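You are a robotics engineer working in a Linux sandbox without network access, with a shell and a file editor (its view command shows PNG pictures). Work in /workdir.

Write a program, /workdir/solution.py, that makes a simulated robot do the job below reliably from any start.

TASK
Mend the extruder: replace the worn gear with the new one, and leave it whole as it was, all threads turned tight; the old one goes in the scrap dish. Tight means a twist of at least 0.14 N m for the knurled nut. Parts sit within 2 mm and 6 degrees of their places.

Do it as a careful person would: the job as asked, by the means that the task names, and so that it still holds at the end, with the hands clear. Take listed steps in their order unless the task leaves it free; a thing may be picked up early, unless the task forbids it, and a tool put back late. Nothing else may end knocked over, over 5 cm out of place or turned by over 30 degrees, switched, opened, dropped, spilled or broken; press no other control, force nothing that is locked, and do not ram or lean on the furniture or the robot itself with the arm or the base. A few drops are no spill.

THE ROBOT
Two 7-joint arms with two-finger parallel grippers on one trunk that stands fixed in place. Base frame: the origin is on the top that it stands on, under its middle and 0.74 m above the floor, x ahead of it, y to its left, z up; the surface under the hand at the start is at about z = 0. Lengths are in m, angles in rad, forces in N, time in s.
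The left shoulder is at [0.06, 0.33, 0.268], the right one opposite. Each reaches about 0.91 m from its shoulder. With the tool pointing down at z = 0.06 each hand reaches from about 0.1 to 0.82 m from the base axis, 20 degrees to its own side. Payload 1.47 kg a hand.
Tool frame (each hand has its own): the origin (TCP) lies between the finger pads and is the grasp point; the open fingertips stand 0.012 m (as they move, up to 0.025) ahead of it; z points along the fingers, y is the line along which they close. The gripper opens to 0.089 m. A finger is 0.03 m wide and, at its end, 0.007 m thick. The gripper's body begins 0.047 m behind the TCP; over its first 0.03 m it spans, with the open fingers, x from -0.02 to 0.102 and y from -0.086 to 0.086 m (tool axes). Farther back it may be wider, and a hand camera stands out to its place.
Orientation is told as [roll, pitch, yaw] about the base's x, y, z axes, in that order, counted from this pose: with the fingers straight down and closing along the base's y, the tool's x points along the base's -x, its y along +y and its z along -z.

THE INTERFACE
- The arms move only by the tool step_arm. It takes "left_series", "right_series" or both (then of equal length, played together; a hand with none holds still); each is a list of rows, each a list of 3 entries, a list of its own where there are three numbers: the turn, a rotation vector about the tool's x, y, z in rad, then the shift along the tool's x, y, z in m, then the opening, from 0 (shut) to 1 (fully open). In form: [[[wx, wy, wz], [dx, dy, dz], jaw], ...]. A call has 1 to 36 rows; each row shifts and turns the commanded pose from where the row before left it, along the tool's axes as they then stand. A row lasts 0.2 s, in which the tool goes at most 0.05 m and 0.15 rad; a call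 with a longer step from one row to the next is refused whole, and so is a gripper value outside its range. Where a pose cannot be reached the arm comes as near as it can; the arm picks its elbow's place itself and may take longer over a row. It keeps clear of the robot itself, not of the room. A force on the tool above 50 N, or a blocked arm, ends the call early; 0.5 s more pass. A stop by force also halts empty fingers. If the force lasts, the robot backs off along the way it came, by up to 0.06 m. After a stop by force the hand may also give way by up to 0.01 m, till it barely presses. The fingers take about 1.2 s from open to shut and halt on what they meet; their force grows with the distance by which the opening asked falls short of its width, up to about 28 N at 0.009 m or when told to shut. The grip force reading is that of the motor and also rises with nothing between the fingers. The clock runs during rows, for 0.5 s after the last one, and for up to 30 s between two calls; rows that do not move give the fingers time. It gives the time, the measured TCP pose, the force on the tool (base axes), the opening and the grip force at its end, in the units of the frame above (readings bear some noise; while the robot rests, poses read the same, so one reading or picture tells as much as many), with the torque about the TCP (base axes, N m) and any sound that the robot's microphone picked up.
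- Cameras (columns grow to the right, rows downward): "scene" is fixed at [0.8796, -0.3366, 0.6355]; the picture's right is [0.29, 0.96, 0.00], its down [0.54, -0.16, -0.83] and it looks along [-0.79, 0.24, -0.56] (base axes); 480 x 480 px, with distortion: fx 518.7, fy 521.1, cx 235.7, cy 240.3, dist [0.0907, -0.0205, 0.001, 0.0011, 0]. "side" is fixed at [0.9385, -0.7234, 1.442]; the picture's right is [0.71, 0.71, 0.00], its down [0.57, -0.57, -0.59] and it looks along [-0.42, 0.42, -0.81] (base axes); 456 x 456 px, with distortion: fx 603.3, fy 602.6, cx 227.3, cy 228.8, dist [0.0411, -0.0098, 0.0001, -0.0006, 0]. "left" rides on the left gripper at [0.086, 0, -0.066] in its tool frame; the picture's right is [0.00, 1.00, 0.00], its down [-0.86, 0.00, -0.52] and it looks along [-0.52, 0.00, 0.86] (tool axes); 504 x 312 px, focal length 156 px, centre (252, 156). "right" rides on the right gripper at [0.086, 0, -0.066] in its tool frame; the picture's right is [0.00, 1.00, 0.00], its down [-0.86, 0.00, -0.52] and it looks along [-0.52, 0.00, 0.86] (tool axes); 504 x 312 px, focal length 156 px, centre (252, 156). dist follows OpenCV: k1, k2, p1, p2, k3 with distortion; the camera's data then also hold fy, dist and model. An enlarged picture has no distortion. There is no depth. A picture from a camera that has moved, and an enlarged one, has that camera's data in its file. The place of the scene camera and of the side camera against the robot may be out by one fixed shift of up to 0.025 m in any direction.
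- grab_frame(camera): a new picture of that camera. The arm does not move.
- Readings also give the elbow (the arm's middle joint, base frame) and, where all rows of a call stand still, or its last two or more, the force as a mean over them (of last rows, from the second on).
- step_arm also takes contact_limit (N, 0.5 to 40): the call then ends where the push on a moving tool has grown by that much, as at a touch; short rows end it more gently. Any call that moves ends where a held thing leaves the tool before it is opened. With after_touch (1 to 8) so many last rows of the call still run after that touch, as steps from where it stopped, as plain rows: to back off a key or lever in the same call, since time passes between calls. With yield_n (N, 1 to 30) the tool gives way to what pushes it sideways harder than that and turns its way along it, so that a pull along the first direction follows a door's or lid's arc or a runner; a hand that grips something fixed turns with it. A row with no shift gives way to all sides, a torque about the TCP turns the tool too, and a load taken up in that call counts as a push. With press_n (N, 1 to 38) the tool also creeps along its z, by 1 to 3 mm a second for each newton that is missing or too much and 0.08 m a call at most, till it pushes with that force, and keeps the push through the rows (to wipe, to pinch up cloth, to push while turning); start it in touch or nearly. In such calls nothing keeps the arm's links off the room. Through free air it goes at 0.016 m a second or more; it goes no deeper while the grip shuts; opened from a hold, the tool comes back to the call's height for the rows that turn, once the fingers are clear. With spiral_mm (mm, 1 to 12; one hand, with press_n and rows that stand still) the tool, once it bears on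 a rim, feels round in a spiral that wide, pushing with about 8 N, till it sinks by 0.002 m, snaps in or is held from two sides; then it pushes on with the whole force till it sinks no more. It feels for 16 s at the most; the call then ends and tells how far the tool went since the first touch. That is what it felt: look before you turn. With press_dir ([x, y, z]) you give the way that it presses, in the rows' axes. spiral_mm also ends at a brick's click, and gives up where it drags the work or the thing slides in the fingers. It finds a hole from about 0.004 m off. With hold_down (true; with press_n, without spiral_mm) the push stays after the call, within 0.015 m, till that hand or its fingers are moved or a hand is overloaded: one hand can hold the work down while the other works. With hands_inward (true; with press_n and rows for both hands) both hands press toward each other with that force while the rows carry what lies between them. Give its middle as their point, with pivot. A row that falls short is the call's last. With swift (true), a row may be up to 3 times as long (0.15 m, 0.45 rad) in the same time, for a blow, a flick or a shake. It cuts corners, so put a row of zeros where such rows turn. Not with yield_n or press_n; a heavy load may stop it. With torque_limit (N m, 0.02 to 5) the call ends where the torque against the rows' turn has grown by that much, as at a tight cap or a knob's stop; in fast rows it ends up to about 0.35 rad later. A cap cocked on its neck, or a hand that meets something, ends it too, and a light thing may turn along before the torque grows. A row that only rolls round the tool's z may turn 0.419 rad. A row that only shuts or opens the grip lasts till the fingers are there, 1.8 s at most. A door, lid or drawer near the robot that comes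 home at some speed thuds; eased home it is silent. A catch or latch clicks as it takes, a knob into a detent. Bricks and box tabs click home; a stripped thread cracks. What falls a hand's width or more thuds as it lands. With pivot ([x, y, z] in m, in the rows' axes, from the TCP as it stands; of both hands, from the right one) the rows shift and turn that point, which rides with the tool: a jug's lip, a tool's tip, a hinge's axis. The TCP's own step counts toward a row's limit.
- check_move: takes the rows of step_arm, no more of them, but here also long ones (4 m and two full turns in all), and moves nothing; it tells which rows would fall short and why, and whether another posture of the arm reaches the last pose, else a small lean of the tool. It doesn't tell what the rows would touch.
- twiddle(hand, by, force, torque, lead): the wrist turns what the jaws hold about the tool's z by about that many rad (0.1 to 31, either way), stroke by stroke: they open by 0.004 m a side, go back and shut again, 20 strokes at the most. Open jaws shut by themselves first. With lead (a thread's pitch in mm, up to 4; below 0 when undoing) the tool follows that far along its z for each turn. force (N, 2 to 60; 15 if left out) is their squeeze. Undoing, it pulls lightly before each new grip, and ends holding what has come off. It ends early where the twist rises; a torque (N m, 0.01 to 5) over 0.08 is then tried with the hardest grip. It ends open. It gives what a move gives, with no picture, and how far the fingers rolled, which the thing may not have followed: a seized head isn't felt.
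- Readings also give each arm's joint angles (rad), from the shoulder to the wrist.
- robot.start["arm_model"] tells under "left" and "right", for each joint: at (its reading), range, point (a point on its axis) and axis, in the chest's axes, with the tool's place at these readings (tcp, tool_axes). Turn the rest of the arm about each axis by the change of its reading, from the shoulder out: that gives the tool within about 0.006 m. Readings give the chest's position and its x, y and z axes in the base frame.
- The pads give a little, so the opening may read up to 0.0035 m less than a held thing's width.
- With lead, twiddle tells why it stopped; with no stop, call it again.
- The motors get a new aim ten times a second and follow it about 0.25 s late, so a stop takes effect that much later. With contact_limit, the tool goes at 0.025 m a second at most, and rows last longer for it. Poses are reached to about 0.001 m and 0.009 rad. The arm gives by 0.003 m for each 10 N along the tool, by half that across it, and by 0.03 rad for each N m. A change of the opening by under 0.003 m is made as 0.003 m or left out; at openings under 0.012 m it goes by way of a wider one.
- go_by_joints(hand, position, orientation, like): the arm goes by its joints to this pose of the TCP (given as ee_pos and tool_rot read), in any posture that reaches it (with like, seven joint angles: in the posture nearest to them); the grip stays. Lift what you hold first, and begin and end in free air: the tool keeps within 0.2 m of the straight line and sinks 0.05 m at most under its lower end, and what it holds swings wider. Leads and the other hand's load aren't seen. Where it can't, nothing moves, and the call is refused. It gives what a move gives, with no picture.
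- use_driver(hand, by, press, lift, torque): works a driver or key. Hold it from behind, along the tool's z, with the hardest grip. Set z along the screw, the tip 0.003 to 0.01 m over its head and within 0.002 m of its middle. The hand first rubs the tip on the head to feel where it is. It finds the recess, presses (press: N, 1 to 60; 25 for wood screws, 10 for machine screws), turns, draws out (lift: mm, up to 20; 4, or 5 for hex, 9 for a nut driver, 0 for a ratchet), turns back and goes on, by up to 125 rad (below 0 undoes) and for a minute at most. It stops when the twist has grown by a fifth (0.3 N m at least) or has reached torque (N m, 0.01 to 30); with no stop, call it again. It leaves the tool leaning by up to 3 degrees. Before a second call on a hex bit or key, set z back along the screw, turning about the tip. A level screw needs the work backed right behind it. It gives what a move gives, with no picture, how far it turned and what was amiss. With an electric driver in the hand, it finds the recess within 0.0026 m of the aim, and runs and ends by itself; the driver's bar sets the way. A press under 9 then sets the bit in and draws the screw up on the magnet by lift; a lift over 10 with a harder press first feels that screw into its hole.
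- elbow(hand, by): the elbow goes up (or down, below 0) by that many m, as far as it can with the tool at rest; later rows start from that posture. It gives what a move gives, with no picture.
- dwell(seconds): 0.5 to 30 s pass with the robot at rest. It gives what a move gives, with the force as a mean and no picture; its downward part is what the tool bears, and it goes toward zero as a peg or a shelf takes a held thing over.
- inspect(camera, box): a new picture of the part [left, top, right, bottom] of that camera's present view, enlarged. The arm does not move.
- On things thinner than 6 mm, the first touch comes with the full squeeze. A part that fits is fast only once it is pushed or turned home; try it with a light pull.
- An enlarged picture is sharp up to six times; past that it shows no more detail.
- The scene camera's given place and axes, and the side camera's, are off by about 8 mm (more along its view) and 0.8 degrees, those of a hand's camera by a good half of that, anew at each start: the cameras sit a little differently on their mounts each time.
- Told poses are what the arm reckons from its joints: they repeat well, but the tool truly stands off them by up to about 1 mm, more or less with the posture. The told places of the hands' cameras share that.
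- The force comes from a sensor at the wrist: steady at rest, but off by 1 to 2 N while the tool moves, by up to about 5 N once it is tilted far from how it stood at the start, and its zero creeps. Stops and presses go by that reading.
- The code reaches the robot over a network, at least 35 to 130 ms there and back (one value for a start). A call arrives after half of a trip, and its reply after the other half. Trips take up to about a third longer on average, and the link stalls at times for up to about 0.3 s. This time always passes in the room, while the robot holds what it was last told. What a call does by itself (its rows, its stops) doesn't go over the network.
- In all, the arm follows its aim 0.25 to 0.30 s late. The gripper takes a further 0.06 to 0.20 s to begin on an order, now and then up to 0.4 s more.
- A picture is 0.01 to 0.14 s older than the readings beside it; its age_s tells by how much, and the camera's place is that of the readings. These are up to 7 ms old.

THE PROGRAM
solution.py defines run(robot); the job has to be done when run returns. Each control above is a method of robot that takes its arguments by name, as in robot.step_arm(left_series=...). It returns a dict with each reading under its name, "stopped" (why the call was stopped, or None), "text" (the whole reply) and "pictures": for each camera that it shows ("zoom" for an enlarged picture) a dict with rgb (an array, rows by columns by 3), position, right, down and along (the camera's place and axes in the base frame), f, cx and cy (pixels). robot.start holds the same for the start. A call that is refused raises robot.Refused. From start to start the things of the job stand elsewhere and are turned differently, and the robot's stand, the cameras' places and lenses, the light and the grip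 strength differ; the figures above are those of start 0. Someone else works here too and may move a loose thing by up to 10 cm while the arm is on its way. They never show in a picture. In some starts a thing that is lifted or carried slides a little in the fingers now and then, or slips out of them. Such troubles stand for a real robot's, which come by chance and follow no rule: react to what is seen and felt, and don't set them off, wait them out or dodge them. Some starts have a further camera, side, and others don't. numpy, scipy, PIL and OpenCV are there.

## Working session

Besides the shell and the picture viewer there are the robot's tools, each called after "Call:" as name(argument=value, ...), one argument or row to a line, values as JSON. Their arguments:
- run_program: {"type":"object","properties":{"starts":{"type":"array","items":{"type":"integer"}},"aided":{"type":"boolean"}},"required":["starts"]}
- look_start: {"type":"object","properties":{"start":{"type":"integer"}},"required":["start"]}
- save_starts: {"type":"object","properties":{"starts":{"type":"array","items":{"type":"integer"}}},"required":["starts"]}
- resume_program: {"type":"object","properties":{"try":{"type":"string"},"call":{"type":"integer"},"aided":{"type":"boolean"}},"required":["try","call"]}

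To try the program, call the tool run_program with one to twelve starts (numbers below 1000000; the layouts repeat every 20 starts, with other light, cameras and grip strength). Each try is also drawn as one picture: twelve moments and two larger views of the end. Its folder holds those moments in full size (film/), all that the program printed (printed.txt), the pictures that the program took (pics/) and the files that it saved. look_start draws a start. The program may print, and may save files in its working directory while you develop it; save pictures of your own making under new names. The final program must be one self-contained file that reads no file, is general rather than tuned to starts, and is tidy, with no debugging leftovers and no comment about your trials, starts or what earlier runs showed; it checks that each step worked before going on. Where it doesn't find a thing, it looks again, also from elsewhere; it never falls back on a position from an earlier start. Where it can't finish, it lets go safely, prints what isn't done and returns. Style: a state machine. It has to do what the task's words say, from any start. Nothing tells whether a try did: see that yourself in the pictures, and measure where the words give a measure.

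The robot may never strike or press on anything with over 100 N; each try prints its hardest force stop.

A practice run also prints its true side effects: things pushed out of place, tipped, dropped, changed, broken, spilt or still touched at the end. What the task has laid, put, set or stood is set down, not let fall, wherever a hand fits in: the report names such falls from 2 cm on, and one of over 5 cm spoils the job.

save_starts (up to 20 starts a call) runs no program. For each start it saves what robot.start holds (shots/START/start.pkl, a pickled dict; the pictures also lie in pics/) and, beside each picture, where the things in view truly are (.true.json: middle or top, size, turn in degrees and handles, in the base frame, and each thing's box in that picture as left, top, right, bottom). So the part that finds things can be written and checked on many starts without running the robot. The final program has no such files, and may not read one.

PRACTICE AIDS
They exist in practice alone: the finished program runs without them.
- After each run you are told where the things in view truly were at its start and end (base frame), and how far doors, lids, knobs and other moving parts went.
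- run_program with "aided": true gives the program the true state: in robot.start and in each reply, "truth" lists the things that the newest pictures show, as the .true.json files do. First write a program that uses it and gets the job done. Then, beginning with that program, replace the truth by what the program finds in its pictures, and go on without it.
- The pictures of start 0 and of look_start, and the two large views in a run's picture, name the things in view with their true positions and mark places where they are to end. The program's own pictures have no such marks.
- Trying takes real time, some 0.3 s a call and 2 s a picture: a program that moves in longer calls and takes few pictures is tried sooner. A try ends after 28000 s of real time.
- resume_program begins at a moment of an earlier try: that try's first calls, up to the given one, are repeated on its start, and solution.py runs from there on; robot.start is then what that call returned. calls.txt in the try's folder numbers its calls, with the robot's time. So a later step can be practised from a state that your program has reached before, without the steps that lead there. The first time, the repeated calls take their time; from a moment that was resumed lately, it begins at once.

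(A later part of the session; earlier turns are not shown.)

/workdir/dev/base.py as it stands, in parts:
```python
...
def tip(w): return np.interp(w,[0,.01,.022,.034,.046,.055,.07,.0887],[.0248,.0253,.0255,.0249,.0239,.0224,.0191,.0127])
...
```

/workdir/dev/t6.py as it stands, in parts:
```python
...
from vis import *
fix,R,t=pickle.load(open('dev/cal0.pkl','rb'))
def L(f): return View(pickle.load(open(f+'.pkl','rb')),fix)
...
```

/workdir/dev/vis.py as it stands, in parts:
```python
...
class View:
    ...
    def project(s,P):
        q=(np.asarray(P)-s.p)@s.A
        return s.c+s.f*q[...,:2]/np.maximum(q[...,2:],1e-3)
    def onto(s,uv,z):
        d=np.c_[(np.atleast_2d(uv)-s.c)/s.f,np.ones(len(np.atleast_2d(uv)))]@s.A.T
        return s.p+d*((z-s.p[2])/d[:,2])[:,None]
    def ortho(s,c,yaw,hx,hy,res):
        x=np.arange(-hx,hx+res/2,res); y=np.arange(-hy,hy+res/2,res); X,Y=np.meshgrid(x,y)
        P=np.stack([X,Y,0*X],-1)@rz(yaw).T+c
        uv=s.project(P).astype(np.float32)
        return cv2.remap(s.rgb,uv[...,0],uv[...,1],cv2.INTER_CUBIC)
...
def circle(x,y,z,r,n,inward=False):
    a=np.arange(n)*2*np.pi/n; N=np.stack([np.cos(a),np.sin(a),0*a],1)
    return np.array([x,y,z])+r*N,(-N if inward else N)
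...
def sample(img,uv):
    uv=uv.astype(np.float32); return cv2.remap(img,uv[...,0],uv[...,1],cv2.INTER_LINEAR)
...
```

View /workdir/dev/m.png

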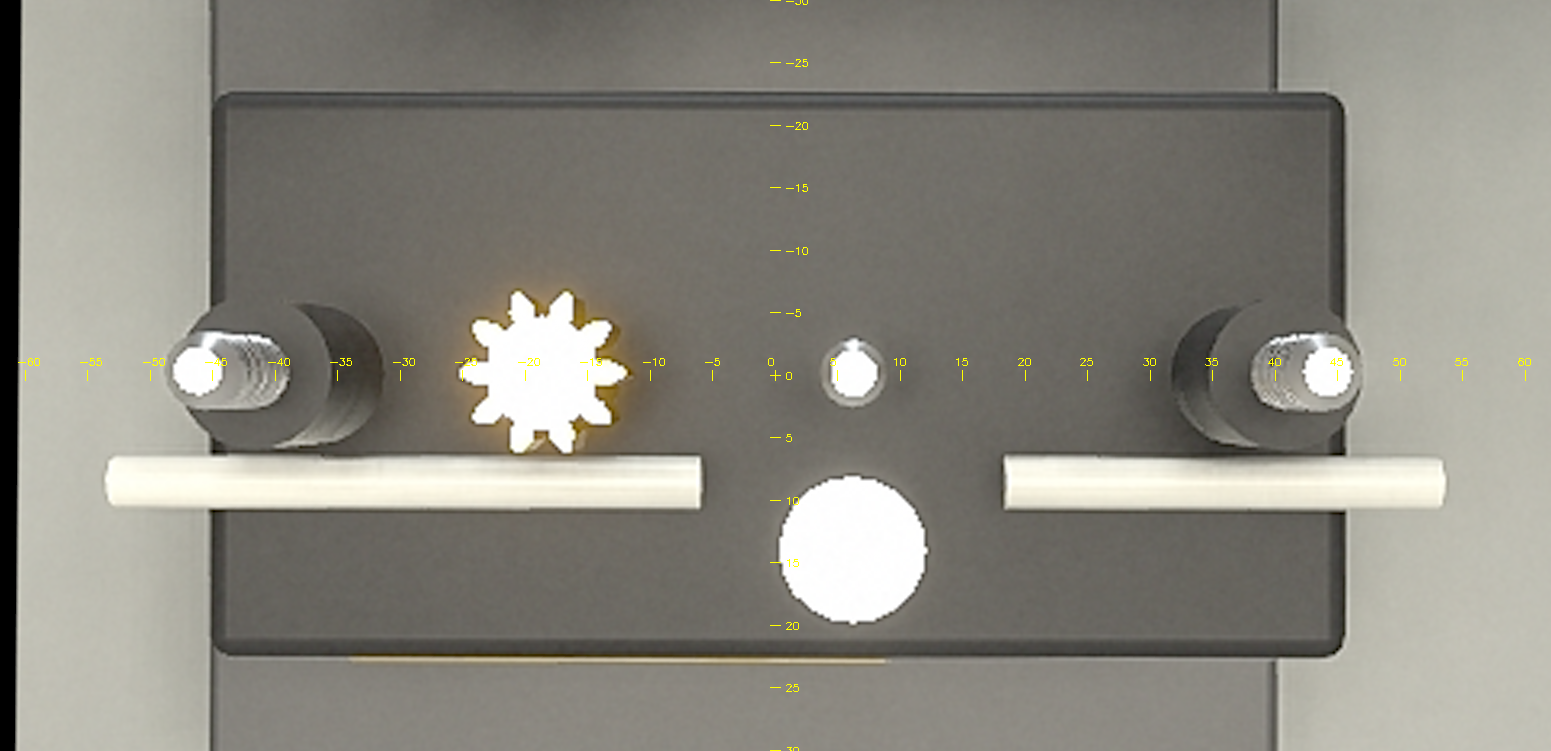

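View /workdir/dev/m2.png

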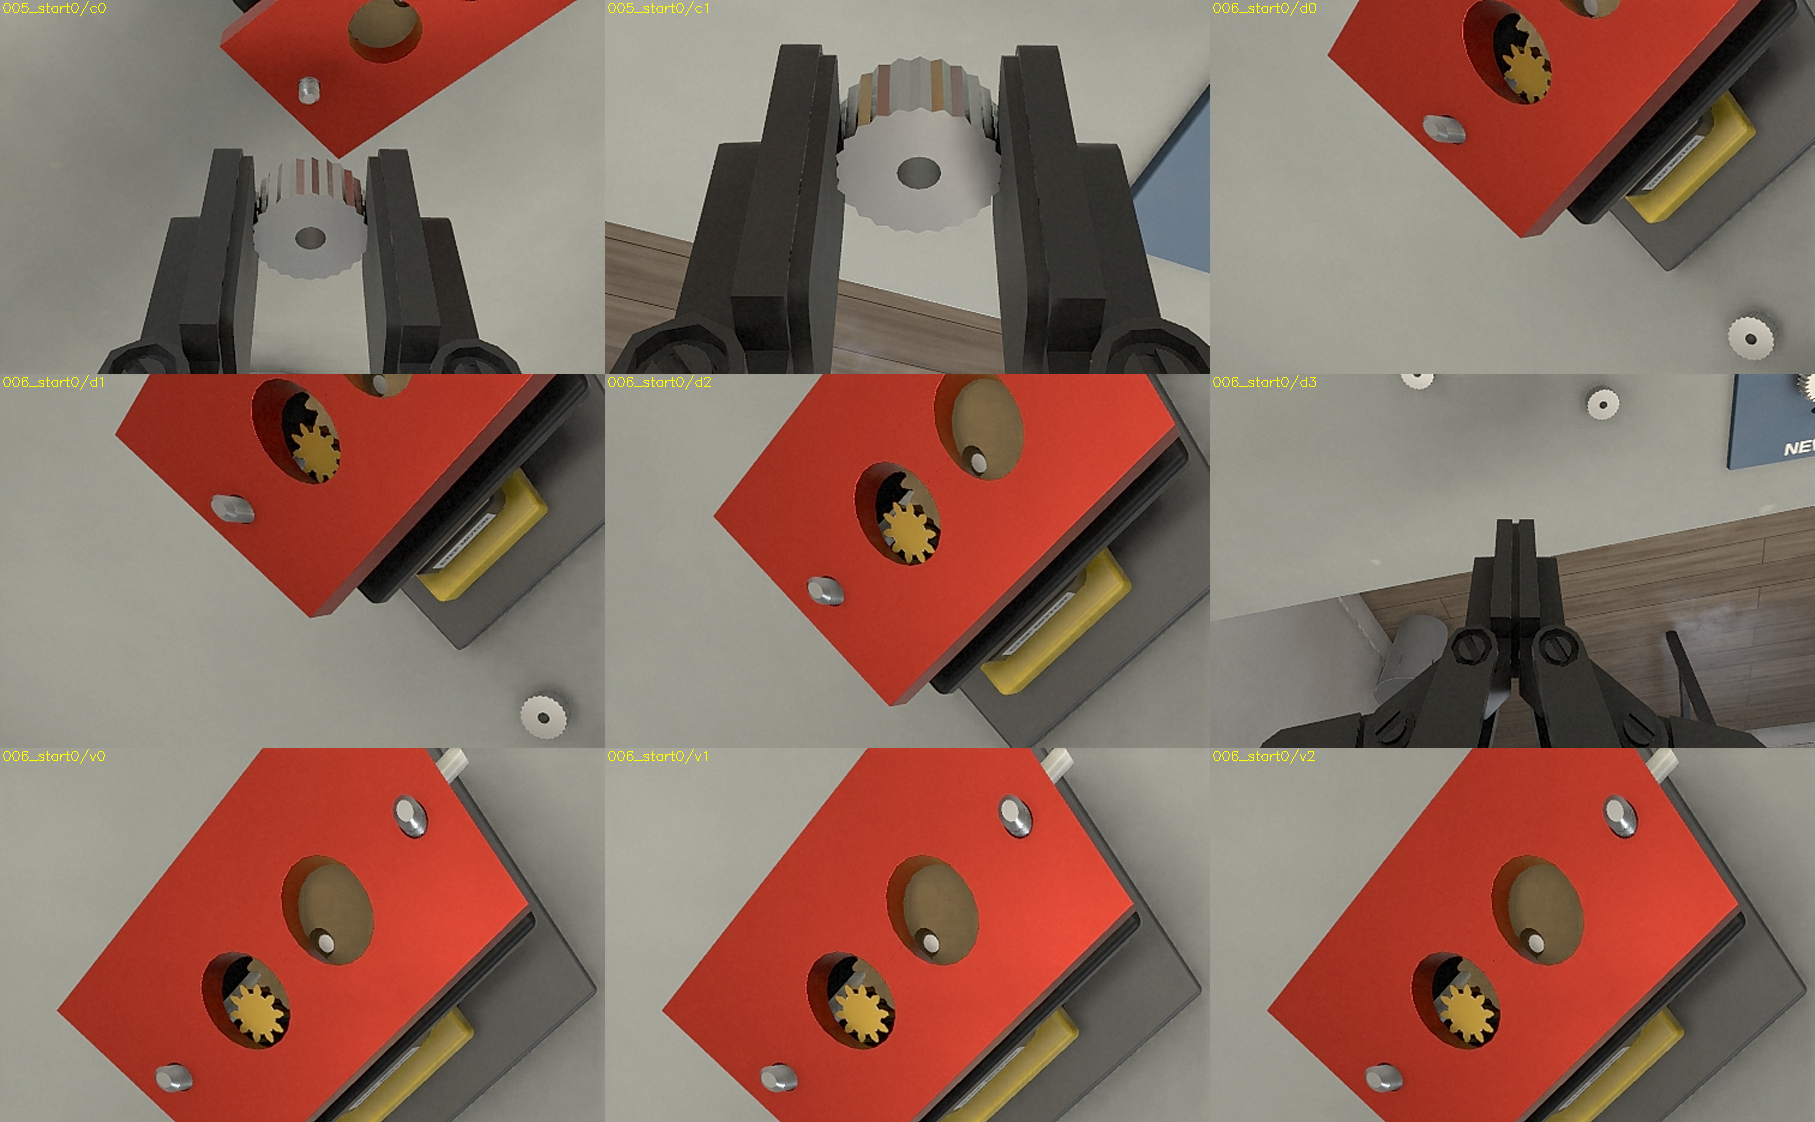

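```bash
cd /workdir; cat > dev/t7.py <<'E'
import sys,glob,json,time; sys.path.insert(0,'dev')
from vis import *
fix,R,t=pickle.load(open('dev/cal0.pkl','rb'))
def L(f): return View(pickle.load(open(f+'.pkl','rb')),fix)
def show(v,c,yaw,h,res,tick):
    o=v.ortho(np.array(c),yaw,h,h,res)
    im=np.clip(255*(np.clip(o,0,255)/255)**0.7,0,255).astype(np.uint8)[:,:,::-1].copy(); m=im.shape[0]//2
    for k in range(-60,61,tick):
        x=int(m+k/1000/res); cv2.line(im,(x,m-5),(x,m+5),(0,255,255),1); cv2.putText(im,str(k),(x-8,m-10),0,0.35,(0,255,255)); cv2.line(im,(m-5,x),(m+5,x),(0,255,255),1)
    return im[:750,:750]
v=L('runs/008_start0/d4'); a=show(v,[0.3315,0.0785,0.0275],np.radians(135),0.05,0.05/375,5)
v=L('runs/005_start0/c1'); pic=pickle.load(open('runs/005_start0/c1.pkl','rb')); print(pic.get('tool'), v.p)
z=v.p[2]-0.0655-0.015+0.0102*0.8555*0-0.0005
tool=pic.get('tool')
z=(tool[0][2] if tool else 0)-0.015
c=v.onto([(314/1.2,173/1.2)],z)[0]; print(c)
b=show(v,c,0,0.015,0.015/375,2)
th=np.arange(720)*np.pi/360
for r in np.arange(0.0095,0.012,0.00025):
    P=c+r*np.stack([np.cos(th),np.sin(th),0*th],1)
    x=sample(v.rgb,v.project(P)[None])[0,:,0]; F=np.fft.rfft(x); k=np.abs(F[15:60]).argmax()+15
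    print(round(r*1000,2),k,round(abs(F[k])/360),round(x.mean()),round(-np.angle(F[k])/2/np.pi,2))
cv2.imwrite('dev/m.png',np.hstack([a,b]))
E
python3 dev/t7.py
```

```text
(array([ 0.3598, -0.0808,  0.1599]), array([[-9.39027467e-01, -3.43837009e-01,  1.87805744e-03],
       [-3.43836321e-01,  9.39029345e-01,  6.87673559e-04],
       [-1.99999867e-03,  0.00000000e+00, -9.99998000e-01]])) [ 0.27162273 -0.11266126  0.23322526]
[ 0.357596   -0.08109972  0.1449    ]
9.5 16 0 108 -0.02
9.75 23 1 107 -0.45
10.0 22 1 105 0.15
10.25 27 3 104 0.35
10.5 25 11 96 -0.11
10.75 25 13 88 -0.15
11.0 22 5 84 -0.27
11.25 20 5 83 0.06
11.5 24 6 82 -0.22
11.75 15 6 82 -0.18
12.0 15 7 81 -0.19
```

View /workdir/dev/m.png

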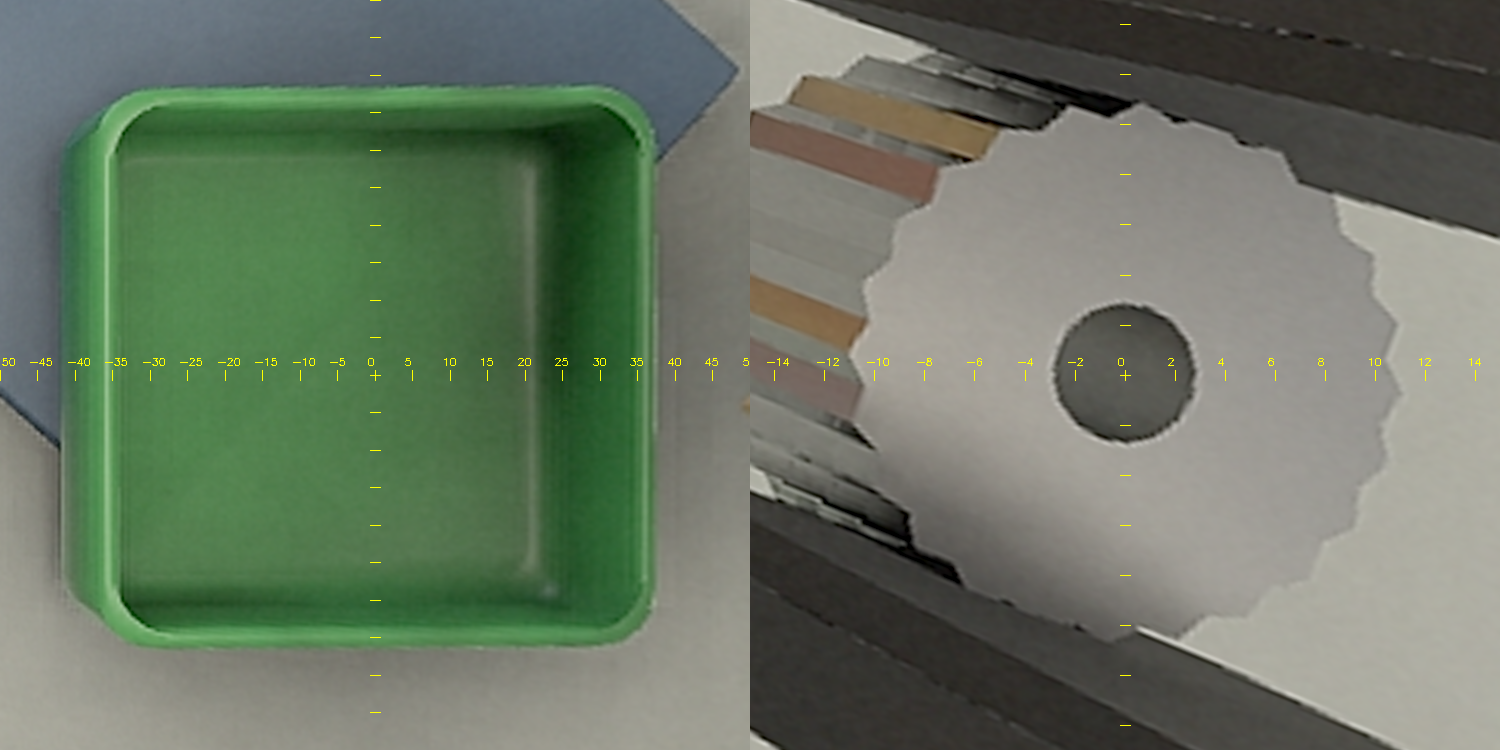

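```bash
mkdir -p /workdir/src; cd /workdir; cat > src/a_head.py <<'E'
"""Mend the extruder: nuts and cover off, worn gear to the scrap dish, new gear in, cover on, nuts tight.

One hand does the work. Its camera is first calibrated on the cover. Parts are found by fitting
models of their edges to enlarged pictures, on the table as well as between the fingers.
Lengths are in metres; a pose is a 4 x 4 matrix; a part's origin is the middle of its top face.
"""
from collections import namedtuple

import cv2
import numpy as np
from scipy import ndimage
from scipy.spatial.transform import Rotation

MM = 0.001
TURN = 2 * np.pi
X, Y, UP = np.eye(3)


# ---------------------------------------------------------------- poses

def rotvec(v):
    return cv2.Rodrigues(np.asarray(v, float))[0]


def turn_of(R):
    return Rotation.from_matrix(R[:3, :3]).as_rotvec()


def pose(at=(0, 0, 0), yaw=0.0, R=None):
    T = np.eye(4)
    T[:3, :3] = rotvec(UP * yaw) if R is None else R
    T[:3, 3] = at
    return T


def apply(T, points):
    return np.asarray(points) @ T[:3, :3].T + T[:3, 3]


def place(T):
    return T[:3, 3].copy()


def heading(T):
    return np.arctan2(-T[0, 1], T[1, 1])


def tilt(T):
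    return np.arccos(np.clip(T[2, 2], -1, 1))


def length(v):
    return np.linalg.norm(v, axis=-1)


def unit(v):
    return v / (length(v)[..., None] + 1e-12)


def flat(v):
    return np.asarray(v) * (1, 1, 0)


def radial(angle):
    return np.stack([np.cos(angle), np.sin(angle), np.zeros_like(angle)], -1)


def wrap(angle, period=TURN):
    return (angle + period / 2) % period - period / 2


inverse = np.linalg.inv
E
cat > src/b_shapes.py <<'E'


# ---------------------------------------------------------------- the parts' edges
# An edge model takes the camera's place in the part's frame and gives points with their tangents.

STUD_X, STUD_TOP, STUD_RADIUS = 37 * MM, 5 * MM, 2.5 * MM
PIN_X, PIN_TOP = 6 * MM, -11.7 * MM
COVER_HALF = np.array([46, 23]) * MM
COVER_HEIGHT, NUT_HEIGHT, GEAR_HEIGHT, DISC_HEIGHT = 8 * MM, 13 * MM, 17 * MM, 9 * MM
GEAR_SEAT = np.array([PIN_X, 0, -9 * MM])
GEAR_TEETH, NUT_KNURLS = 34, 25


def join(*edges):
    return tuple(np.concatenate(column) for column in zip(*edges))


def ring(centre, radius, count):
    out = radial(np.arange(count) * TURN / count)
    return centre + radius * out, np.cross(UP, out)


def line(a, b, step):
    a, b = np.asarray(a, float), np.asarray(b, float)
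    count = max(2, round(length(b - a) / step))
    return a + np.outer((np.arange(count) + 0.5) / count, b - a), np.tile(unit(b - a), (count, 1))


def box(half, z, step, corner=1.5 * MM):
    hx, hy = half
    sides = [((hx, corner - hy, z), (hx, hy - corner, z)), ((hx - corner, hy, z), (corner - hx, hy, z))]
    return join(*(line(np.multiply(a, s), np.multiply(b, s), step)
                  for a, b in sides for s in ((1, 1, 1), (-1, -1, 1))))


def teeth(count, root, tip, stations):
    """Both flanks of every tooth; root and tip are (radius, half width)."""
    out = radial(np.arange(count) * TURN / count)
    side = np.cross(UP, out)
    return join(*((out * (root[0] + s * (tip[0] - root[0])) + sign * side * (root[1] + s * (tip[1] - root[1])),
                   unit(out * (tip[0] - root[0]) + sign * side * (tip[1] - root[1])))
                  for s in stations for sign in (1, -1)))


def rod(a, b, radius, eye, step):
    """The two outlines of a cylinder as seen from the eye."""
    a, b = np.asarray(a, float), np.asarray(b, float)
    side = radius * unit(np.cross(b - a, eye - (a + b) / 2))
    return join(line(a + side, b + side, step), line(a - side, b - side, step))


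def facing(edges, eye, least=0.5):
    """The points of a round outline on the side toward the eye."""
    keep = unit(flat(edges[0])) @ unit(eye) > least * length(flat(unit(eye))) + 0.1
    return edges[0][keep], edges[1][keep]


def lowered(edges, depth):
    return edges[0] - depth * UP, edges[1]


def cover_edges(eye):
    points, along = top = box(COVER_HALF, 0, 2 * MM)
    near = ((eye - points) * np.cross(along, UP)).sum(1) > 0.01
    windows = [ring(X * x, 9 * MM, 24) for x in (-13 * MM, 13 * MM)]
    return join(top, lowered((points[near], along[near]), COVER_HEIGHT), *windows)


def nut_rough(eye):
    rim = ring(0, 10.7 * MM, 40)
    return join(rim, lowered(facing(rim, eye), NUT_HEIGHT), ring(0, 2.8 * MM, 24))


def nut_edges(eye):
    rim = teeth(NUT_KNURLS, (10.3 * MM, 1.3 * MM), (11 * MM, 0), (0.35, 0.65))
    return join(rim, lowered(facing(rim, eye), NUT_HEIGHT), ring(0, 2.8 * MM, 40))


def gear_rough(eye):
    rim = ring(0, 17 * MM, 48)
    return join(rim, lowered(facing(rim, eye), DISC_HEIGHT), ring(0, 2.55 * MM, 16))


def gear_edges(eye):
    rim = teeth(GEAR_TEETH, (15.8 * MM, 1.25 * MM), (18 * MM, 0.25 * MM), (0.35, 0.65))
    return join(rim, ring(0, 15.8 * MM, GEAR_TEETH * 2)[0][1::2].__class__ and
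                tuple(part[1::2] for part in ring(0, 15.85 * MM, GEAR_TEETH * 2)),
                ring(0, 17.95 * MM, GEAR_TEETH), ring(0, 2.55 * MM, 40))


def stud_edges(eye, foot=0.5 * MM):
    """Both studs from the height foot upward, in the frame of the extruder."""
    shoulder = STUD_TOP - 0.8 * MM
    return join(*(edges for at in (-STUD_X * X, STUD_X * X) for edges in (
        rod(at + foot * UP, at + shoulder * UP, STUD_RADIUS, eye, 0.5 * MM),
        ring(at + STUD_TOP * UP, 1.7 * MM, 12))))


def frame_edges(eye):
    """The opened extruder. Its origin is where the middle of the cover's top belongs."""
    tubes = [rod((a * MM, 8.5 * MM, -23 * MM), (b * MM, 8.5 * MM, -23 * MM), 2 * MM, eye, 2 * MM)
             for a, b in ((-52, -7), (19, 52))]
    return join(stud_edges(eye, -7 * MM), *tubes,
                ring(np.array([6, 13.5, -19.7]) * MM, 5.5 * MM, 24),
                ring(np.array([PIN_X, 0, PIN_TOP]), 1.7 * MM, 16),
                box((45 * MM, 22.5 * MM), -26.5 * MM, 4 * MM))
E
python3 - <<'E'
import re
s=open('/workdir/src/b_shapes.py').read()
a=s.index("    return join(rim, ring(0, 15.8"); b=s.index("def stud_edges")
s=s[:a]+"""    roots = tuple(column[1::2] for column in ring(0, 15.85 * MM, 2 * GEAR_TEETH))
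    return join(rim, roots, ring(0, 17.95 * MM, GEAR_TEETH), ring(0, 2.55 * MM, 40))


"""+s[b:]
open('/workdir/src/b_shapes.py','w').write(s)
E
cat > src/c_vision.py <<'E'


# ---------------------------------------------------------------- fitting edges to pictures

def sample(image, uv, how=cv2.INTER_LINEAR):
    uv = uv.astype(np.float32)
    return cv2.remap(image, uv[..., 0], uv[..., 1], how)


class View:
    """A picture with its camera; mount is the correction of the camera's told pose."""

    def __init__(self, picture, mount=np.eye(4)):
        self.rgb = picture['rgb'].astype(np.float32)
        self.tone = np.sqrt(self.rgb + 10) / 12
        self.size = np.array(self.rgb.shape[1::-1])
        self.f = picture['f']
        self.centre = np.array([picture['cx'], picture['cy']]) - 0.5
        u, _, v = np.linalg.svd(np.stack([picture['right'], picture['down'], picture['along']], 1))
        self.told = pose(picture['position'], R=u @ v)
        self.flows = {}
        self.correct(mount)

    def correct(self, mount):
        camera = self.told @ mount
        self.axes, self.eye = camera[:3, :3], place(camera)

    def project(self, points):
        q = (points - self.eye) @ self.axes
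        return self.centre + self.f * q[..., :2] / np.maximum(q[..., 2:], MM)

    def ray(self, uv):
        q = (np.asarray(uv) - self.centre) / self.f
        return np.concatenate([q, np.ones_like(q[..., :1])], -1) @ self.axes.T

    def onto(self, uv, z):
        ray = self.ray(uv)
        return self.eye + ray * (z - self.eye[2]) / np.minimum(ray[..., 2:], -1e-3)

    def scale(self, point):
        """Pixels to the metre at that point."""
        return self.f / max((point - self.eye) @ self.axes[:, 2], MM)

    def flow(self, blur):
        """The direction of the edges as a double-angle vector, near length 1 on a clear edge."""
        blur = round(blur * 2) / 2
        if blur not in self.flows:
            smooth = cv2.GaussianBlur(self.tone, (0, 0), blur)
            gx, gy = (cv2.Sobel(smooth, -1, *order, scale=1 / 8) for order in ((1, 0), (0, 1)))
            xx, yy, xy = (gx * gx).sum(2), (gy * gy).sum(2), (gx * gy).sum(2)
            self.flows[blur] = np.dstack([xx - yy, 2 * xy]) / (xx + yy + (0.02 / blur) ** 2)[..., None]
        return self.flows[blur]

    def outline(self, model, T):
        """The model's points in the room, their pixels and their normals in the picture."""
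        points, along = model(apply(inverse(T), self.eye))
        points, along = apply(T, points), along @ T[:3, :3].T
        uv = self.project(points)
        return points, uv, unit((self.project(points + 0.1 * MM * along) - uv)[:, ::-1] * (1, -1))

    def match(self, model, T, reach):
        """Looks across each of the model's edges, reach pixels either way, for an edge that runs alike."""
        points, uv, normal = self.outline(model, T)
        steps = np.arange(-reach - 2.5, reach + 2.6, 0.5)
        profile = sample(self.tone, uv[:, None] + steps[:, None] * normal[:, None], cv2.INTER_CUBIC)
        slope = length(ndimage.gaussian_filter1d(profile, 1.2, axis=1, order=1, mode='nearest'))[:, 4:-4]
        steps = steps[5:-5]
        peaks = slope[:, 1:-1] * (slope[:, 1:-1] >= np.maximum(slope[:, :-2], slope[:, 2:]))
        k, i = (peaks * np.exp(-0.5 * (steps / reach) ** 2)).argmax(1), np.arange(len(uv))
        a, b, c = slope[i, k], slope[i, k + 1], slope[i, k + 2]
        found = uv + normal * (steps[k] + 0.25 * (a - c) / np.minimum(a - 2 * b + c, -1e-6))[:, None]
        alike = (sample(self.flow(1), found[None])[0] * doubled(normal)).sum(1) > 0.1
        ok = (peaks[i, k] > 0.006) & alike & ((uv > 3) & (uv < self.size - 4)).all(1)
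        return Match(self, apply(inverse(T), points[ok]), found[ok], normal[ok], len(uv))


class Match(namedtuple('Match', 'view points found normal sought')):
    def misfit(self, T):
        """The misfit in pixels, its slope with a shift of each point, and the points in the room."""
        view, points = self.view, apply(T, self.points)
        uv = view.project(points)
        inward = -(self.normal * (uv - view.centre)).sum(1) / view.f
        depth = (points - view.eye) @ view.axes[:, 2]
        slope = np.c_[self.normal, inward] @ view.axes.T * (view.f / depth)[:, None]
        return ((uv - self.found) * self.normal).sum(1), slope, points


Fit = namedtuple('Fit', 'quality pose')


def doubled(normal):
    return np.stack([normal[:, 0] ** 2 - normal[:, 1] ** 2, 2 * normal[:, 0] * normal[:, 1]], 1)


def nudged(T, step):
    """Shifts a pose and turns it about its own origin."""
    return pose(place(T) + step[:3], R=rotvec(step[3:]) @ T[:3, :3])


def solve(slopes, misfit, tolerance, stiffness=0.0, strain=0.0):
    """One robust least-squares step, held back by springs of that stiffness."""
    weighted = slopes.T / (1 + (misfit / tolerance) ** 2)
    springs = np.eye(slopes.shape[1]) * stiffness
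    return -np.linalg.solve(weighted @ slopes + springs, weighted @ misfit + stiffness * strain)


def quality(views, model, T):
    """The share of the model's edges that the pictures show just there."""
    matches = [view.match(model, T, 1.5) for view in views]
    return sum((abs(m.misfit(T)[0]) < 0.8).sum() for m in matches) / sum(m.sought for m in matches)


def refine(views, model, T, play, axes=np.eye(3), reaches=(4, 2.5, 1.5)):
    """Fits a pose to the edges near it; play says how far it may shift along and turn about the axes."""
    basis = np.kron(np.eye(2), axes) * play
    moved = np.zeros(6)
    for reach in reaches:
        matches = [view.match(model, T, reach) for view in views]
        for _ in range(3):
            misfit, slope, points = join(*(m.misfit(T) for m in matches))
            slopes = np.c_[slope, np.cross(points - place(T), slope)] @ basis
            step = solve(slopes, misfit, reach / 3, 2.0, moved)
            T, moved = nudged(T, basis @ step), moved + step
    return Fit(quality(views, model, T), T)


def search(view, model, guesses, shifts, step, keep=3):
    """Tries every guess at every shift; gives the best poses that differ."""
    flow = view.flow(max(1, 0.5 * step * view.scale(place(guesses[0]))))
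    found = []
    for T in guesses:
        points, _, normal = view.outline(model, T)
        score = (sample(flow, view.project(points + shifts[:, None])) * doubled(normal)).sum(2).mean(1)
        for _ in range(keep):
            best = score.argmax()
            found.append(Fit(score[best], nudged(T, np.r_[shifts[best], 0, 0, 0])))
            score[length(shifts - shifts[best]) < 3 * step] = -1
    return sorted(found, key=lambda fit: -fit.quality)[:keep]


def grid(*spans):
    """All sums of steps along (direction, half range, step)."""
    shifts = np.zeros((1, 3))
    for direction, half, step in spans:
        count = round(half / step)
        shifts = (shifts[:, None] + np.outer(np.arange(-count, count + 1) * step, direction)).reshape(-1, 3)
    return shifts


def best(fits):
    return max(fits, key=lambda fit: fit.quality)
E
cat > dev/lib.py <<'E'
import glob,pickle,time,json,sys
for _f in sorted(glob.glob('/workdir/src/[a-e]_*.py')): exec(compile(open(_f).read(),_f,'exec'))
np.set_printoptions(precision=4,suppress=True,linewidth=200)
_fix=pickle.load(open('/workdir/dev/cal0.pkl','rb'))[0]; M0=pose(_fix[3:6],R=rotvec(_fix[:3]))
def L(f,M=None):
    pic=pickle.load(open('/workdir/runs/'+f+'.pkl','rb')); v=View(pic,M0 if M is None else M); v.tool=pic.get('tool'); v.name=f; return v
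def draw(view,model,T,sc=1.2,tag=''):
    im=cv2.resize(np.clip(255*(view.rgb/255)**0.7,0,255).astype(np.uint8)[:,:,::-1],None,fx=sc,fy=sc,interpolation=cv2.INTER_CUBIC)
    if model is not None:
        m=view.match(model,T,1.5); e=m.misfit(T)[0]
        for uv,col in ((view.outline(model,T)[1],(255,0,255)),(view.project(apply(T,m.points[abs(e)<0.8])),(0,255,0))):
            for u in uv:
                if abs(u).max()<5000: cv2.circle(im,tuple(int(x) for x in np.round(((u+0.5)*sc-0.5)*16)),14,col,-1,cv2.LINE_AA,4)
    cv2.putText(im,getattr(view,'name','')+' '+tag,(2,12),0,0.45,(0,255,255),1)
    return im
def sheet(ims,cols,out='/workdir/dev/m.png'):
    h=max(i.shape[0] for i in ims); w=max(i.shape[1] for i in ims); rows=(len(ims)+cols-1)//cols
    M=np.zeros((rows*h,cols*w,3),np.uint8)
    for k,i in enumerate(ims): M[k//cols*h:k//cols*h+i.shape[0],k%cols*w:k%cols*w+i.shape[1]]=i
    cv2.imwrite(out,M)
def ps(T): return f"{np.round(place(T)*1000,2)} yaw {np.degrees(heading(T)):.2f} tilt {np.round(np.degrees(T[:2,2]),2)}"
E
cat > dev/t8.py <<'E'
exec(open('/workdir/dev/lib.py').read())
E0=pose([0.2683,-0.1496,0.0835],np.radians(110.1))
ims=[]
V=[L(f'008_start0/v{i}') for i in range(4)]
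play=np.array([.005,.005,.005,.02,.02,.1])
f=refine(V,frame_edges,E0,play); print('frame',f.quality,ps(f.pose))
for v in V:
    g=refine([v],frame_edges,f.pose,play*[1,1,0,0,0,1]); print('  ',round(g.quality,2),ps(g.pose)); ims.append(draw(v,frame_edges,f.pose))
G=[L(f'008_start0/v{i}') for i in (4,5,6)]
g0=pose([0.43325,0.0925,0.0224])
play=np.array([.005,.005,.005,.2,.2,.2])
f=best(refine(G,gear_edges,g0@pose(yaw=a),play) for a in np.arange(4)*TURN/34/4); print('gear',f.quality,ps(f.pose))
for v in G+[L('010_start0/g0'),L('010_start0/g1')]:
    g=refine([v],gear_edges,f.pose,play); print('  ',round(g.quality,2),ps(g.pose))
ims.append(draw(G[1],gear_edges,f.pose))
MOUNT=pose([0.0863,0,-0.0655],R=np.array([[0,1,0],[-.8555,0,-.5178],[-.5178,0,.8555]]).T)
FLIP=pose(R=np.diag([-1.,1,-1]))
for n in ['g2','g3','g4','g5']+[f'h{i:02d}' for i in range(0,12,2)]+['i00','i03']:
    v=L('010_start0/'+n); tool=v.told@inverse(MOUNT); g0=tool@pose([0,0,0.018])@FLIP
    t0=time.time()
    c=search(v,gear_edges,[g0@pose(yaw=a) for a in np.arange(6)*TURN/34/6],grid((X,.004,.0005),(Y,.004,.0005),(unit(place(g0)-v.eye),.004,.002)),.0005)
    f=best(refine([v],gear_edges,c.pose,play,reaches=(2.5,1.5,1.5)) for c in c)
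    print(n,np.round([c.quality for c in c],2),round(f.quality,2),ps(FLIP@inverse(tool)@f.pose),round(time.time()-t0,2))
    if n in('g3','h00'): ims.append(draw(v,gear_edges,f.pose))
for n in ['c0','c1']:
  for NUT_KNURLS in (24,25,26):
    v=L('005_start0/'+n); tool=v.told@inverse(MOUNT); g0=tool@pose([0,0,0.015])@FLIP
    c=search(v,nut_edges,[g0@pose(yaw=a) for a in np.arange(6)*TURN/25/6],grid((X,.004,.0005),(Y,.004,.0005),(unit(place(g0)-v.eye),.004,.002)),.0005)
    f=best(refine([v],nut_edges,c.pose,play,reaches=(2.5,1.5,1.5)) for c in c)
    print(n,NUT_KNURLS,np.round([c.quality for c in c],2),round(f.quality,2),ps(FLIP@inverse(tool)@f.pose))
    if NUT_KNURLS==25: ims.append(draw(v,nut_edges,f.pose))
sheet(ims,3)
E
python3 dev/t8.py
```

```text
frame 0.5204081632653061 [ 268.27 -149.66   83.7 ] yaw 110.12 tilt [ 0.15 -0.16]
   0.61 [ 268.08 -149.45   83.7 ] yaw 110.22 tilt [ 0.15 -0.16]
   0.82 [ 268.31 -149.48   83.7 ] yaw 110.16 tilt [ 0.15 -0.16]
   0.74 [ 268.22 -149.95   83.7 ] yaw 110.25 tilt [ 0.15 -0.16]
   0.48 [ 268.2  -149.55   83.7 ] yaw 110.36 tilt [ 0.15 -0.16]
gear 0.9098360655737705 [433.28  92.43  22.58] yaw 1.27 tilt [ 0.11 -0.08]
   1.0 [433.18  92.45  23.24] yaw 1.24 tilt [ 0.24 -0.22]
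   1.0 [433.08  91.87  23.57] yaw 1.25 tilt [ 0.01 -0.03]
   0.95 [434.08  92.37  22.89] yaw 1.27 tilt [0.03 0.03]
   0.92 [433.69  92.34  22.89] yaw 1.28 tilt [-0.07 -0.  ]
   0.89 [433.64  92.28  22.87] yaw 1.26 tilt [-0.01 -0.03]
g2 [0.65 0.63 0.58] 0.83 [  0.27   0.06 -17.72] yaw 9.16 tilt [-0.07 -0.64] 0.16
g3 [0.63 0.61 0.58] 0.8 [  0.26   0.06 -17.69] yaw 9.14 tilt [ 0.05 -0.63] 0.15
g4 [0.46 0.44 0.44] 0.73 [  0.23   0.07 -17.65] yaw 9.15 tilt [ 0.02 -0.66] 0.15
g5 [0.45 0.44 0.43] 0.7 [  0.04   0.06 -17.46] yaw 9.08 tilt [ 0.05 -0.6 ] 0.15
h00 [0.48 0.45 0.44] 0.69 [  0.1    0.06 -17.52] yaw 9.09 tilt [ 0.05 -0.64] 0.14
h02 [0.51 0.49 0.48] 0.75 [  0.2    0.06 -17.59] yaw 9.00 tilt [ 0.56 -0.72] 0.15
h04 [0.51 0.49 0.47] 0.75 [  0.2    0.07 -17.61] yaw 8.93 tilt [-0.05 -0.71] 0.15
h06 [0.49 0.48 0.45] 0.71 [  0.23   0.05 -17.64] yaw 8.84 tilt [-0.04 -0.64] 0.15
h08 [0.48 0.48 0.44] 0.79 [  0.18   0.06 -17.6 ] yaw 8.86 tilt [-0.09 -0.71] 0.15
h10 [0.47 0.46 0.43] 0.76 [  0.1    0.06 -17.51] yaw 8.66 tilt [ 0.21 -0.66] 0.16
i00 [0.58 0.57 0.52] 0.79 [  0.19   0.06 -17.59] yaw 9.11 tilt [-0.17 -0.65] 0.16
i03 [0.6  0.6  0.54] 0.8 [  0.16   0.07 -17.56] yaw 8.89 tilt [-0.12 -0.58] 0.15
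c0 24 [0.59 0.58 0.57] 0.77 [ -0.26   0.17 -16.48] yaw -1.23 tilt [-1.31  0.6 ]
c0 25 [0.49 0.48 0.47] 0.55 [ -1.25   0.25 -15.51] yaw 10.91 tilt [-1.04 -0.48]
c0 26 [0.44 0.44 0.44] 0.58 [  0.91   0.17 -17.6 ] yaw 6.58 tilt [-2.78  0.03]
c1 24 [0.67 0.67 0.62] 0.77 [ -0.33   0.14 -16.38] yaw -1.15 tilt [-1.24  0.53]
c1 25 [0.53 0.53 0.52] 0.48 [ -2.38   0.4  -14.34] yaw 9.14 tilt [-0.8  0.3]
c1 26 [0.49 0.47 0.47] 0.57 [ -3.31   0.15 -13.49] yaw 12.54 tilt [0.96 0.17]
```

View /workdir/dev/m.png

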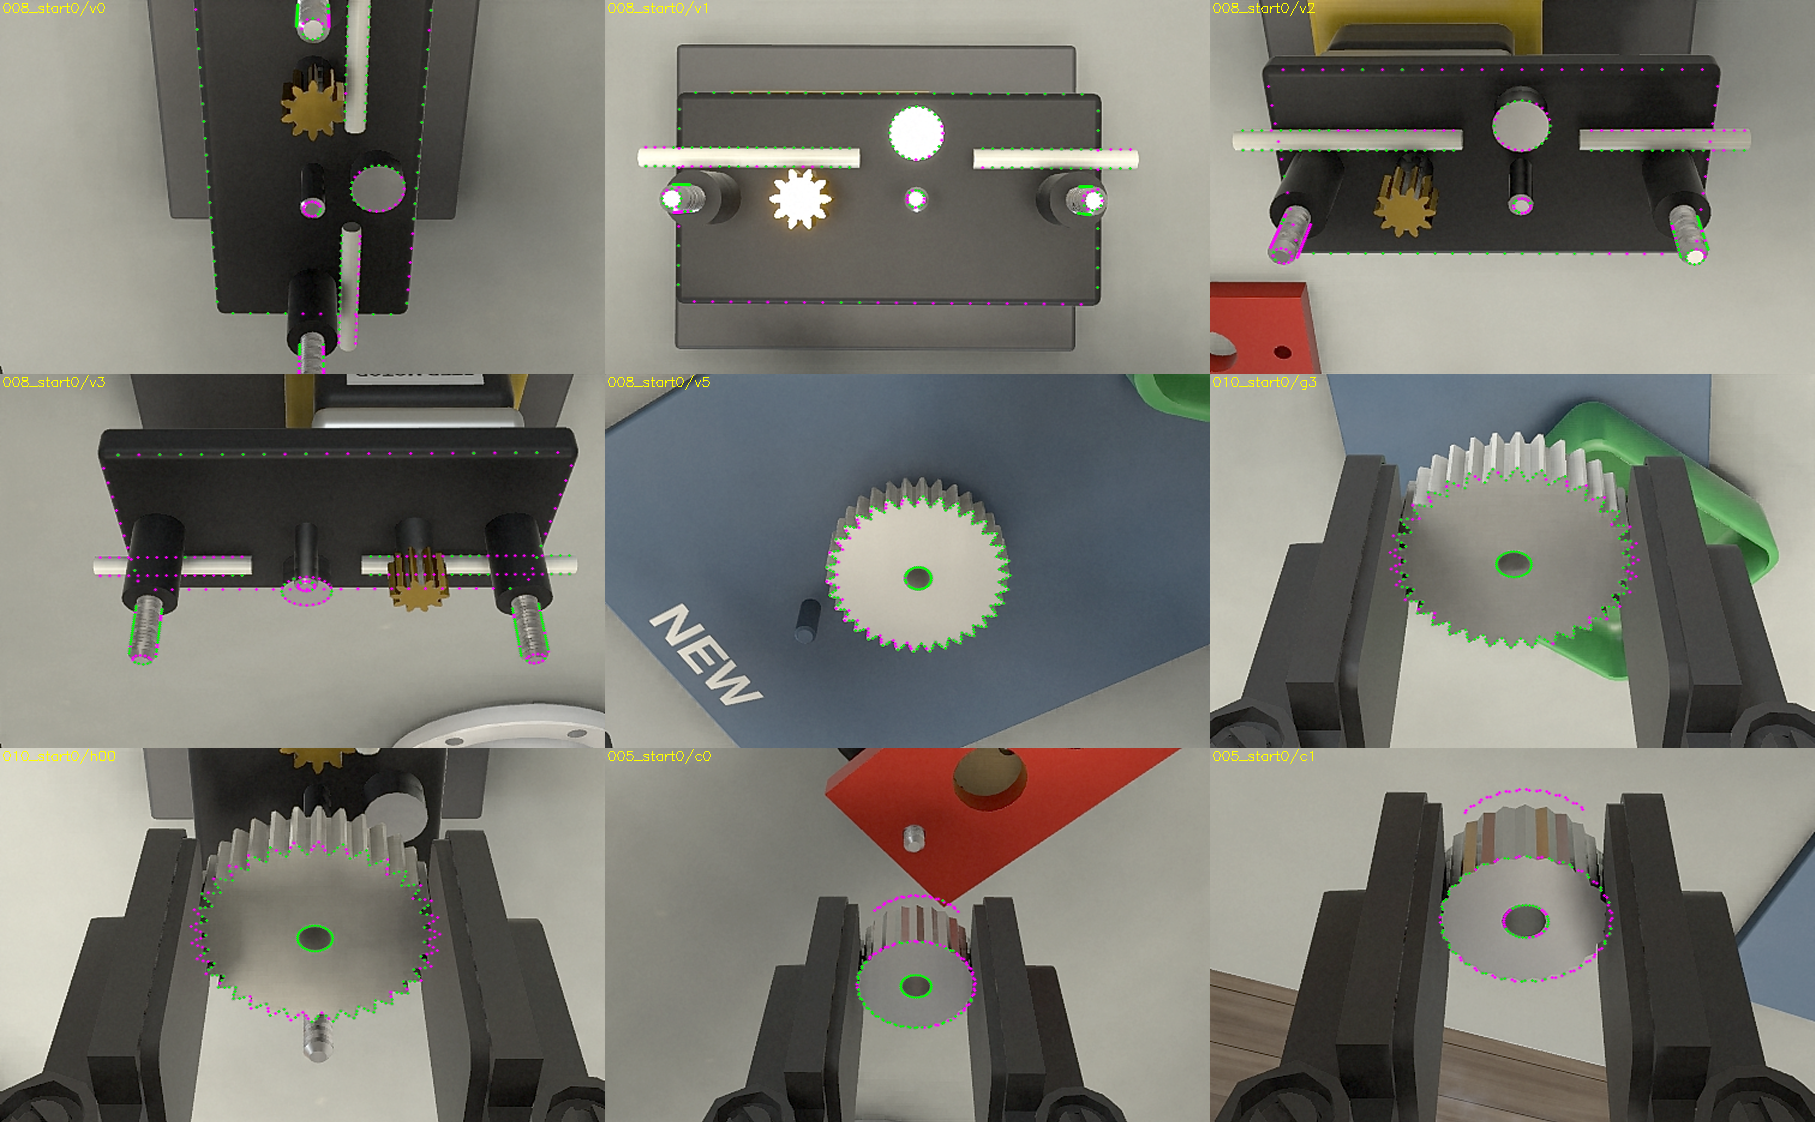

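```bash
cd /workdir; sed -i 's/GEAR_TEETH, NUT_KNURLS = 34, 25/GEAR_TEETH, NUT_KNURLS = 34, 24/' src/b_shapes.py; cat > dev/t9.py <<'E'
exec(open('/workdir/dev/lib.py').read())
G=[L(f'008_start0/v{i}') for i in (4,5,6)]
g0=pose([0.43325,0.0925,0.0224],np.radians(1.27))
play=np.array([.005,.005,.005,.2,.2,.2])
f=refine(G,gear_edges,g0,play)
def bias(v,model,T):
    m=v.match(model,T,1.5); e,sl,P=m.misfit(T)
    r=length(flat(m.points)); out={}
    Pm,Tm=model(apply(inverse(T),v.eye))
    for rr in np.unique(np.round(np.c_[r,m.points[:,2]],5),axis=0):
        k=(abs(r-rr[0])<1e-5)&(abs(m.points[:,2]-rr[1])<1e-5)
        g=(sl[k]*(unit(flat(m.points[k]))@T[:3,:3].T)).sum(1)
        out[tuple(np.round(rr*1000,2).tolist())]=(round(float(-1000*(e[k]@g)/(g@g)),3),int(k.sum()))
    return out
MOUNT=pose([0.0863,0,-0.0655],R=np.array([[0,1,0],[-.8555,0,-.5178],[-.5178,0,.8555]]).T)
FLIP=pose(R=np.diag([-1.,1,-1]))
for v in G+[L('010_start0/'+n) for n in ('g0','g1','g2')]:
    g=refine([v],gear_edges,f.pose,play*[1,1,0,0,0,1]); print(v.name,ps(g.pose),bias(v,gear_edges,g.pose))
V=[L(f[5:-4]) for f in sorted(glob.glob('runs/009_start0/v*.pkl'))]
c=pickle.load(open('dev/cal0.pkl','rb')); C=pose(c[2],R=c[1])
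ims=[]
for sx in (-1,1):
    n0=C@pose([sx*.037,0,.013])
    f=best(refine(V,nut_edges,n0@pose(yaw=a),play) for a in np.arange(4)*TURN/24/4); print('nut',f.quality,ps(inverse(C)@f.pose))
    for v in V[:11:2]:
        g=refine([v],nut_edges,f.pose,play*[1,1,0,0,0,1]); print('  ',round(g.quality,2),bias(v,nut_edges,g.pose))
    for v in (V[6],V[8],V[5]):
        u=v.project(apply(f.pose,[0,0,-.005])).astype(int); im=draw(v,nut_edges,f.pose,4); im=np.pad(im,((300,300),(300,300),(0,0)))
        ims.append(im[u[1]*4+60:u[1]*4+540,u[0]*4+60:u[0]*4+540])
sheet(ims,3)
E
python3 dev/t9.py
```

```text
008_start0/v4 [433.18  92.45  22.57] yaw 1.24 tilt [ 0.11 -0.07] {(2.55, 0.0): (-0.012, 40), (15.85, -0.0): (0.092, 34), (16.59, -0.0): (0.082, 68), (17.24, -0.0): (0.166, 68), (17.95, 0.0): (-0.001, 34)}
008_start0/v5 [433.42  92.39  22.57] yaw 1.28 tilt [ 0.11 -0.07] {(2.55, 0.0): (0.044, 40), (15.85, -0.0): (0.144, 34), (16.59, -0.0): (0.126, 68), (17.24, -0.0): (0.228, 68), (17.95, 0.0): (0.065, 34)}
008_start0/v6 [433.33  92.48  22.57] yaw 1.19 tilt [ 0.11 -0.07] {(2.55, 0.0): (0.023, 40), (15.85, -0.0): (0.032, 33), (16.59, -0.0): (0.131, 65), (17.24, 0.0): (0.146, 63), (17.95, 0.0): (0.025, 34)}
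010_start0/g0 [433.45  92.37  22.57] yaw 1.26 tilt [ 0.11 -0.07] {(2.55, 0.0): (0.047, 40), (15.85, 0.0): (0.065, 32), (16.59, 0.0): (0.015, 67), (17.24, 0.0): (0.084, 67), (17.95, 0.0): (-0.052, 27)}
010_start0/g1 [433.33  92.32  22.57] yaw 1.24 tilt [ 0.11 -0.07] {(2.55, 0.0): (0.067, 40), (15.85, 0.0): (0.065, 30), (16.59, 0.0): (0.025, 66), (17.24, 0.0): (0.081, 63), (17.95, 0.0): (-0.029, 30)}
010_start0/g2 [433.1   92.83  22.57] yaw 0.68 tilt [ 0.11 -0.07] {(2.55, 0.0): (0.063, 40), (15.85, 0.0): (0.117, 34), (16.59, 0.0): (0.045, 63), (17.24, 0.0): (0.117, 54), (17.95, 0.0): (-0.032, 23)}
nut 0.8333333333333334 [-36.97   0.04  13.16] yaw 0.00 tilt [-0.15 -0.02]
   0.85 {(2.8, 0.0): (-0.07, 40), (10.58, -13.0): (0.103, 14), (10.58, 0.0): (0.051, 46), (10.76, -13.0): (0.089, 11), (10.76, 0.0): (0.08, 46)}
   0.84 {(2.8, -0.0): (-0.003, 37), (10.58, -13.0): (-0.214, 8), (10.58, -0.0): (0.037, 48), (10.76, -13.0): (-0.377, 4), (10.76, -0.0): (0.063, 47)}
   0.9 {(2.8, 0.0): (-0.074, 40), (10.58, -13.0): (-0.092, 13), (10.58, 0.0): (0.054, 47), (10.76, -13.0): (0.042, 14), (10.76, 0.0): (0.073, 46)}
   0.78 {(2.8, 0.0): (-0.028, 40), (10.58, -13.0): (0.276, 3), (10.58, -0.0): (0.084, 46), (10.76, -13.0): (-0.048, 2), (10.76, -0.0): (0.095, 46)}
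   0.84 {(2.8, -0.0): (-0.075, 40), (10.58, -13.0): (-0.147, 6), (10.58, -0.0): (0.049, 47), (10.76, -13.0): (0.009, 6), (10.76, -0.0): (0.092, 45)}
   0.81 {(2.8, 0.0): (-0.031, 40), (10.58, -13.0): (0.062, 7), (10.58, 0.0): (0.075, 45), (10.76, -13.0): (0.066, 7), (10.76, 0.0): (0.1, 44)}
nut 0.8094435075885329 [36.99 -0.   13.13] yaw 0.08 tilt [-0.1   0.25]
   0.83 {(2.8, 0.0): (-0.022, 40), (10.58, -13.0): (-0.267, 4), (10.58, 0.0): (0.072, 47), (10.76, -13.0): (-0.128, 4), (10.76, 0.0): (0.075, 47)}
   0.84 {(2.8, 0.0): (-0.056, 40), (10.58, -13.0): (-0.093, 6), (10.58, 0.0): (0.063, 48), (10.76, -13.0): (0.269, 8), (10.76, 0.0): (0.076, 46)}
   0.88 {(2.8, 0.0): (-0.035, 40), (10.58, -13.0): (0.022, 10), (10.58, 0.0): (0.081, 48), (10.76, -13.0): (0.226, 9), (10.76, 0.0): (0.072, 47)}
   0.85 {(2.8, 0.0): (-0.149, 40), (10.58, -13.0): (-0.007, 13), (10.58, -0.0): (0.054, 45), (10.76, -13.0): (0.084, 12), (10.76, -0.0): (0.014, 42)}
   0.84 {(2.8, 0.0): (-0.108, 40), (10.58, -13.0): (0.005, 11), (10.58, 0.0): (0.054, 45), (10.76, -13.0): (-0.009, 10), (10.76, -0.0): (0.056, 46)}
   0.84 {(2.8, 0.0): (-0.061, 40), (10.58, -13.0): (-0.101, 7), (10.58, 0.0): (0.042, 48), (10.76, -13.0): (0.026, 8), (10.76, 0.0): (0.062, 47)}
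```

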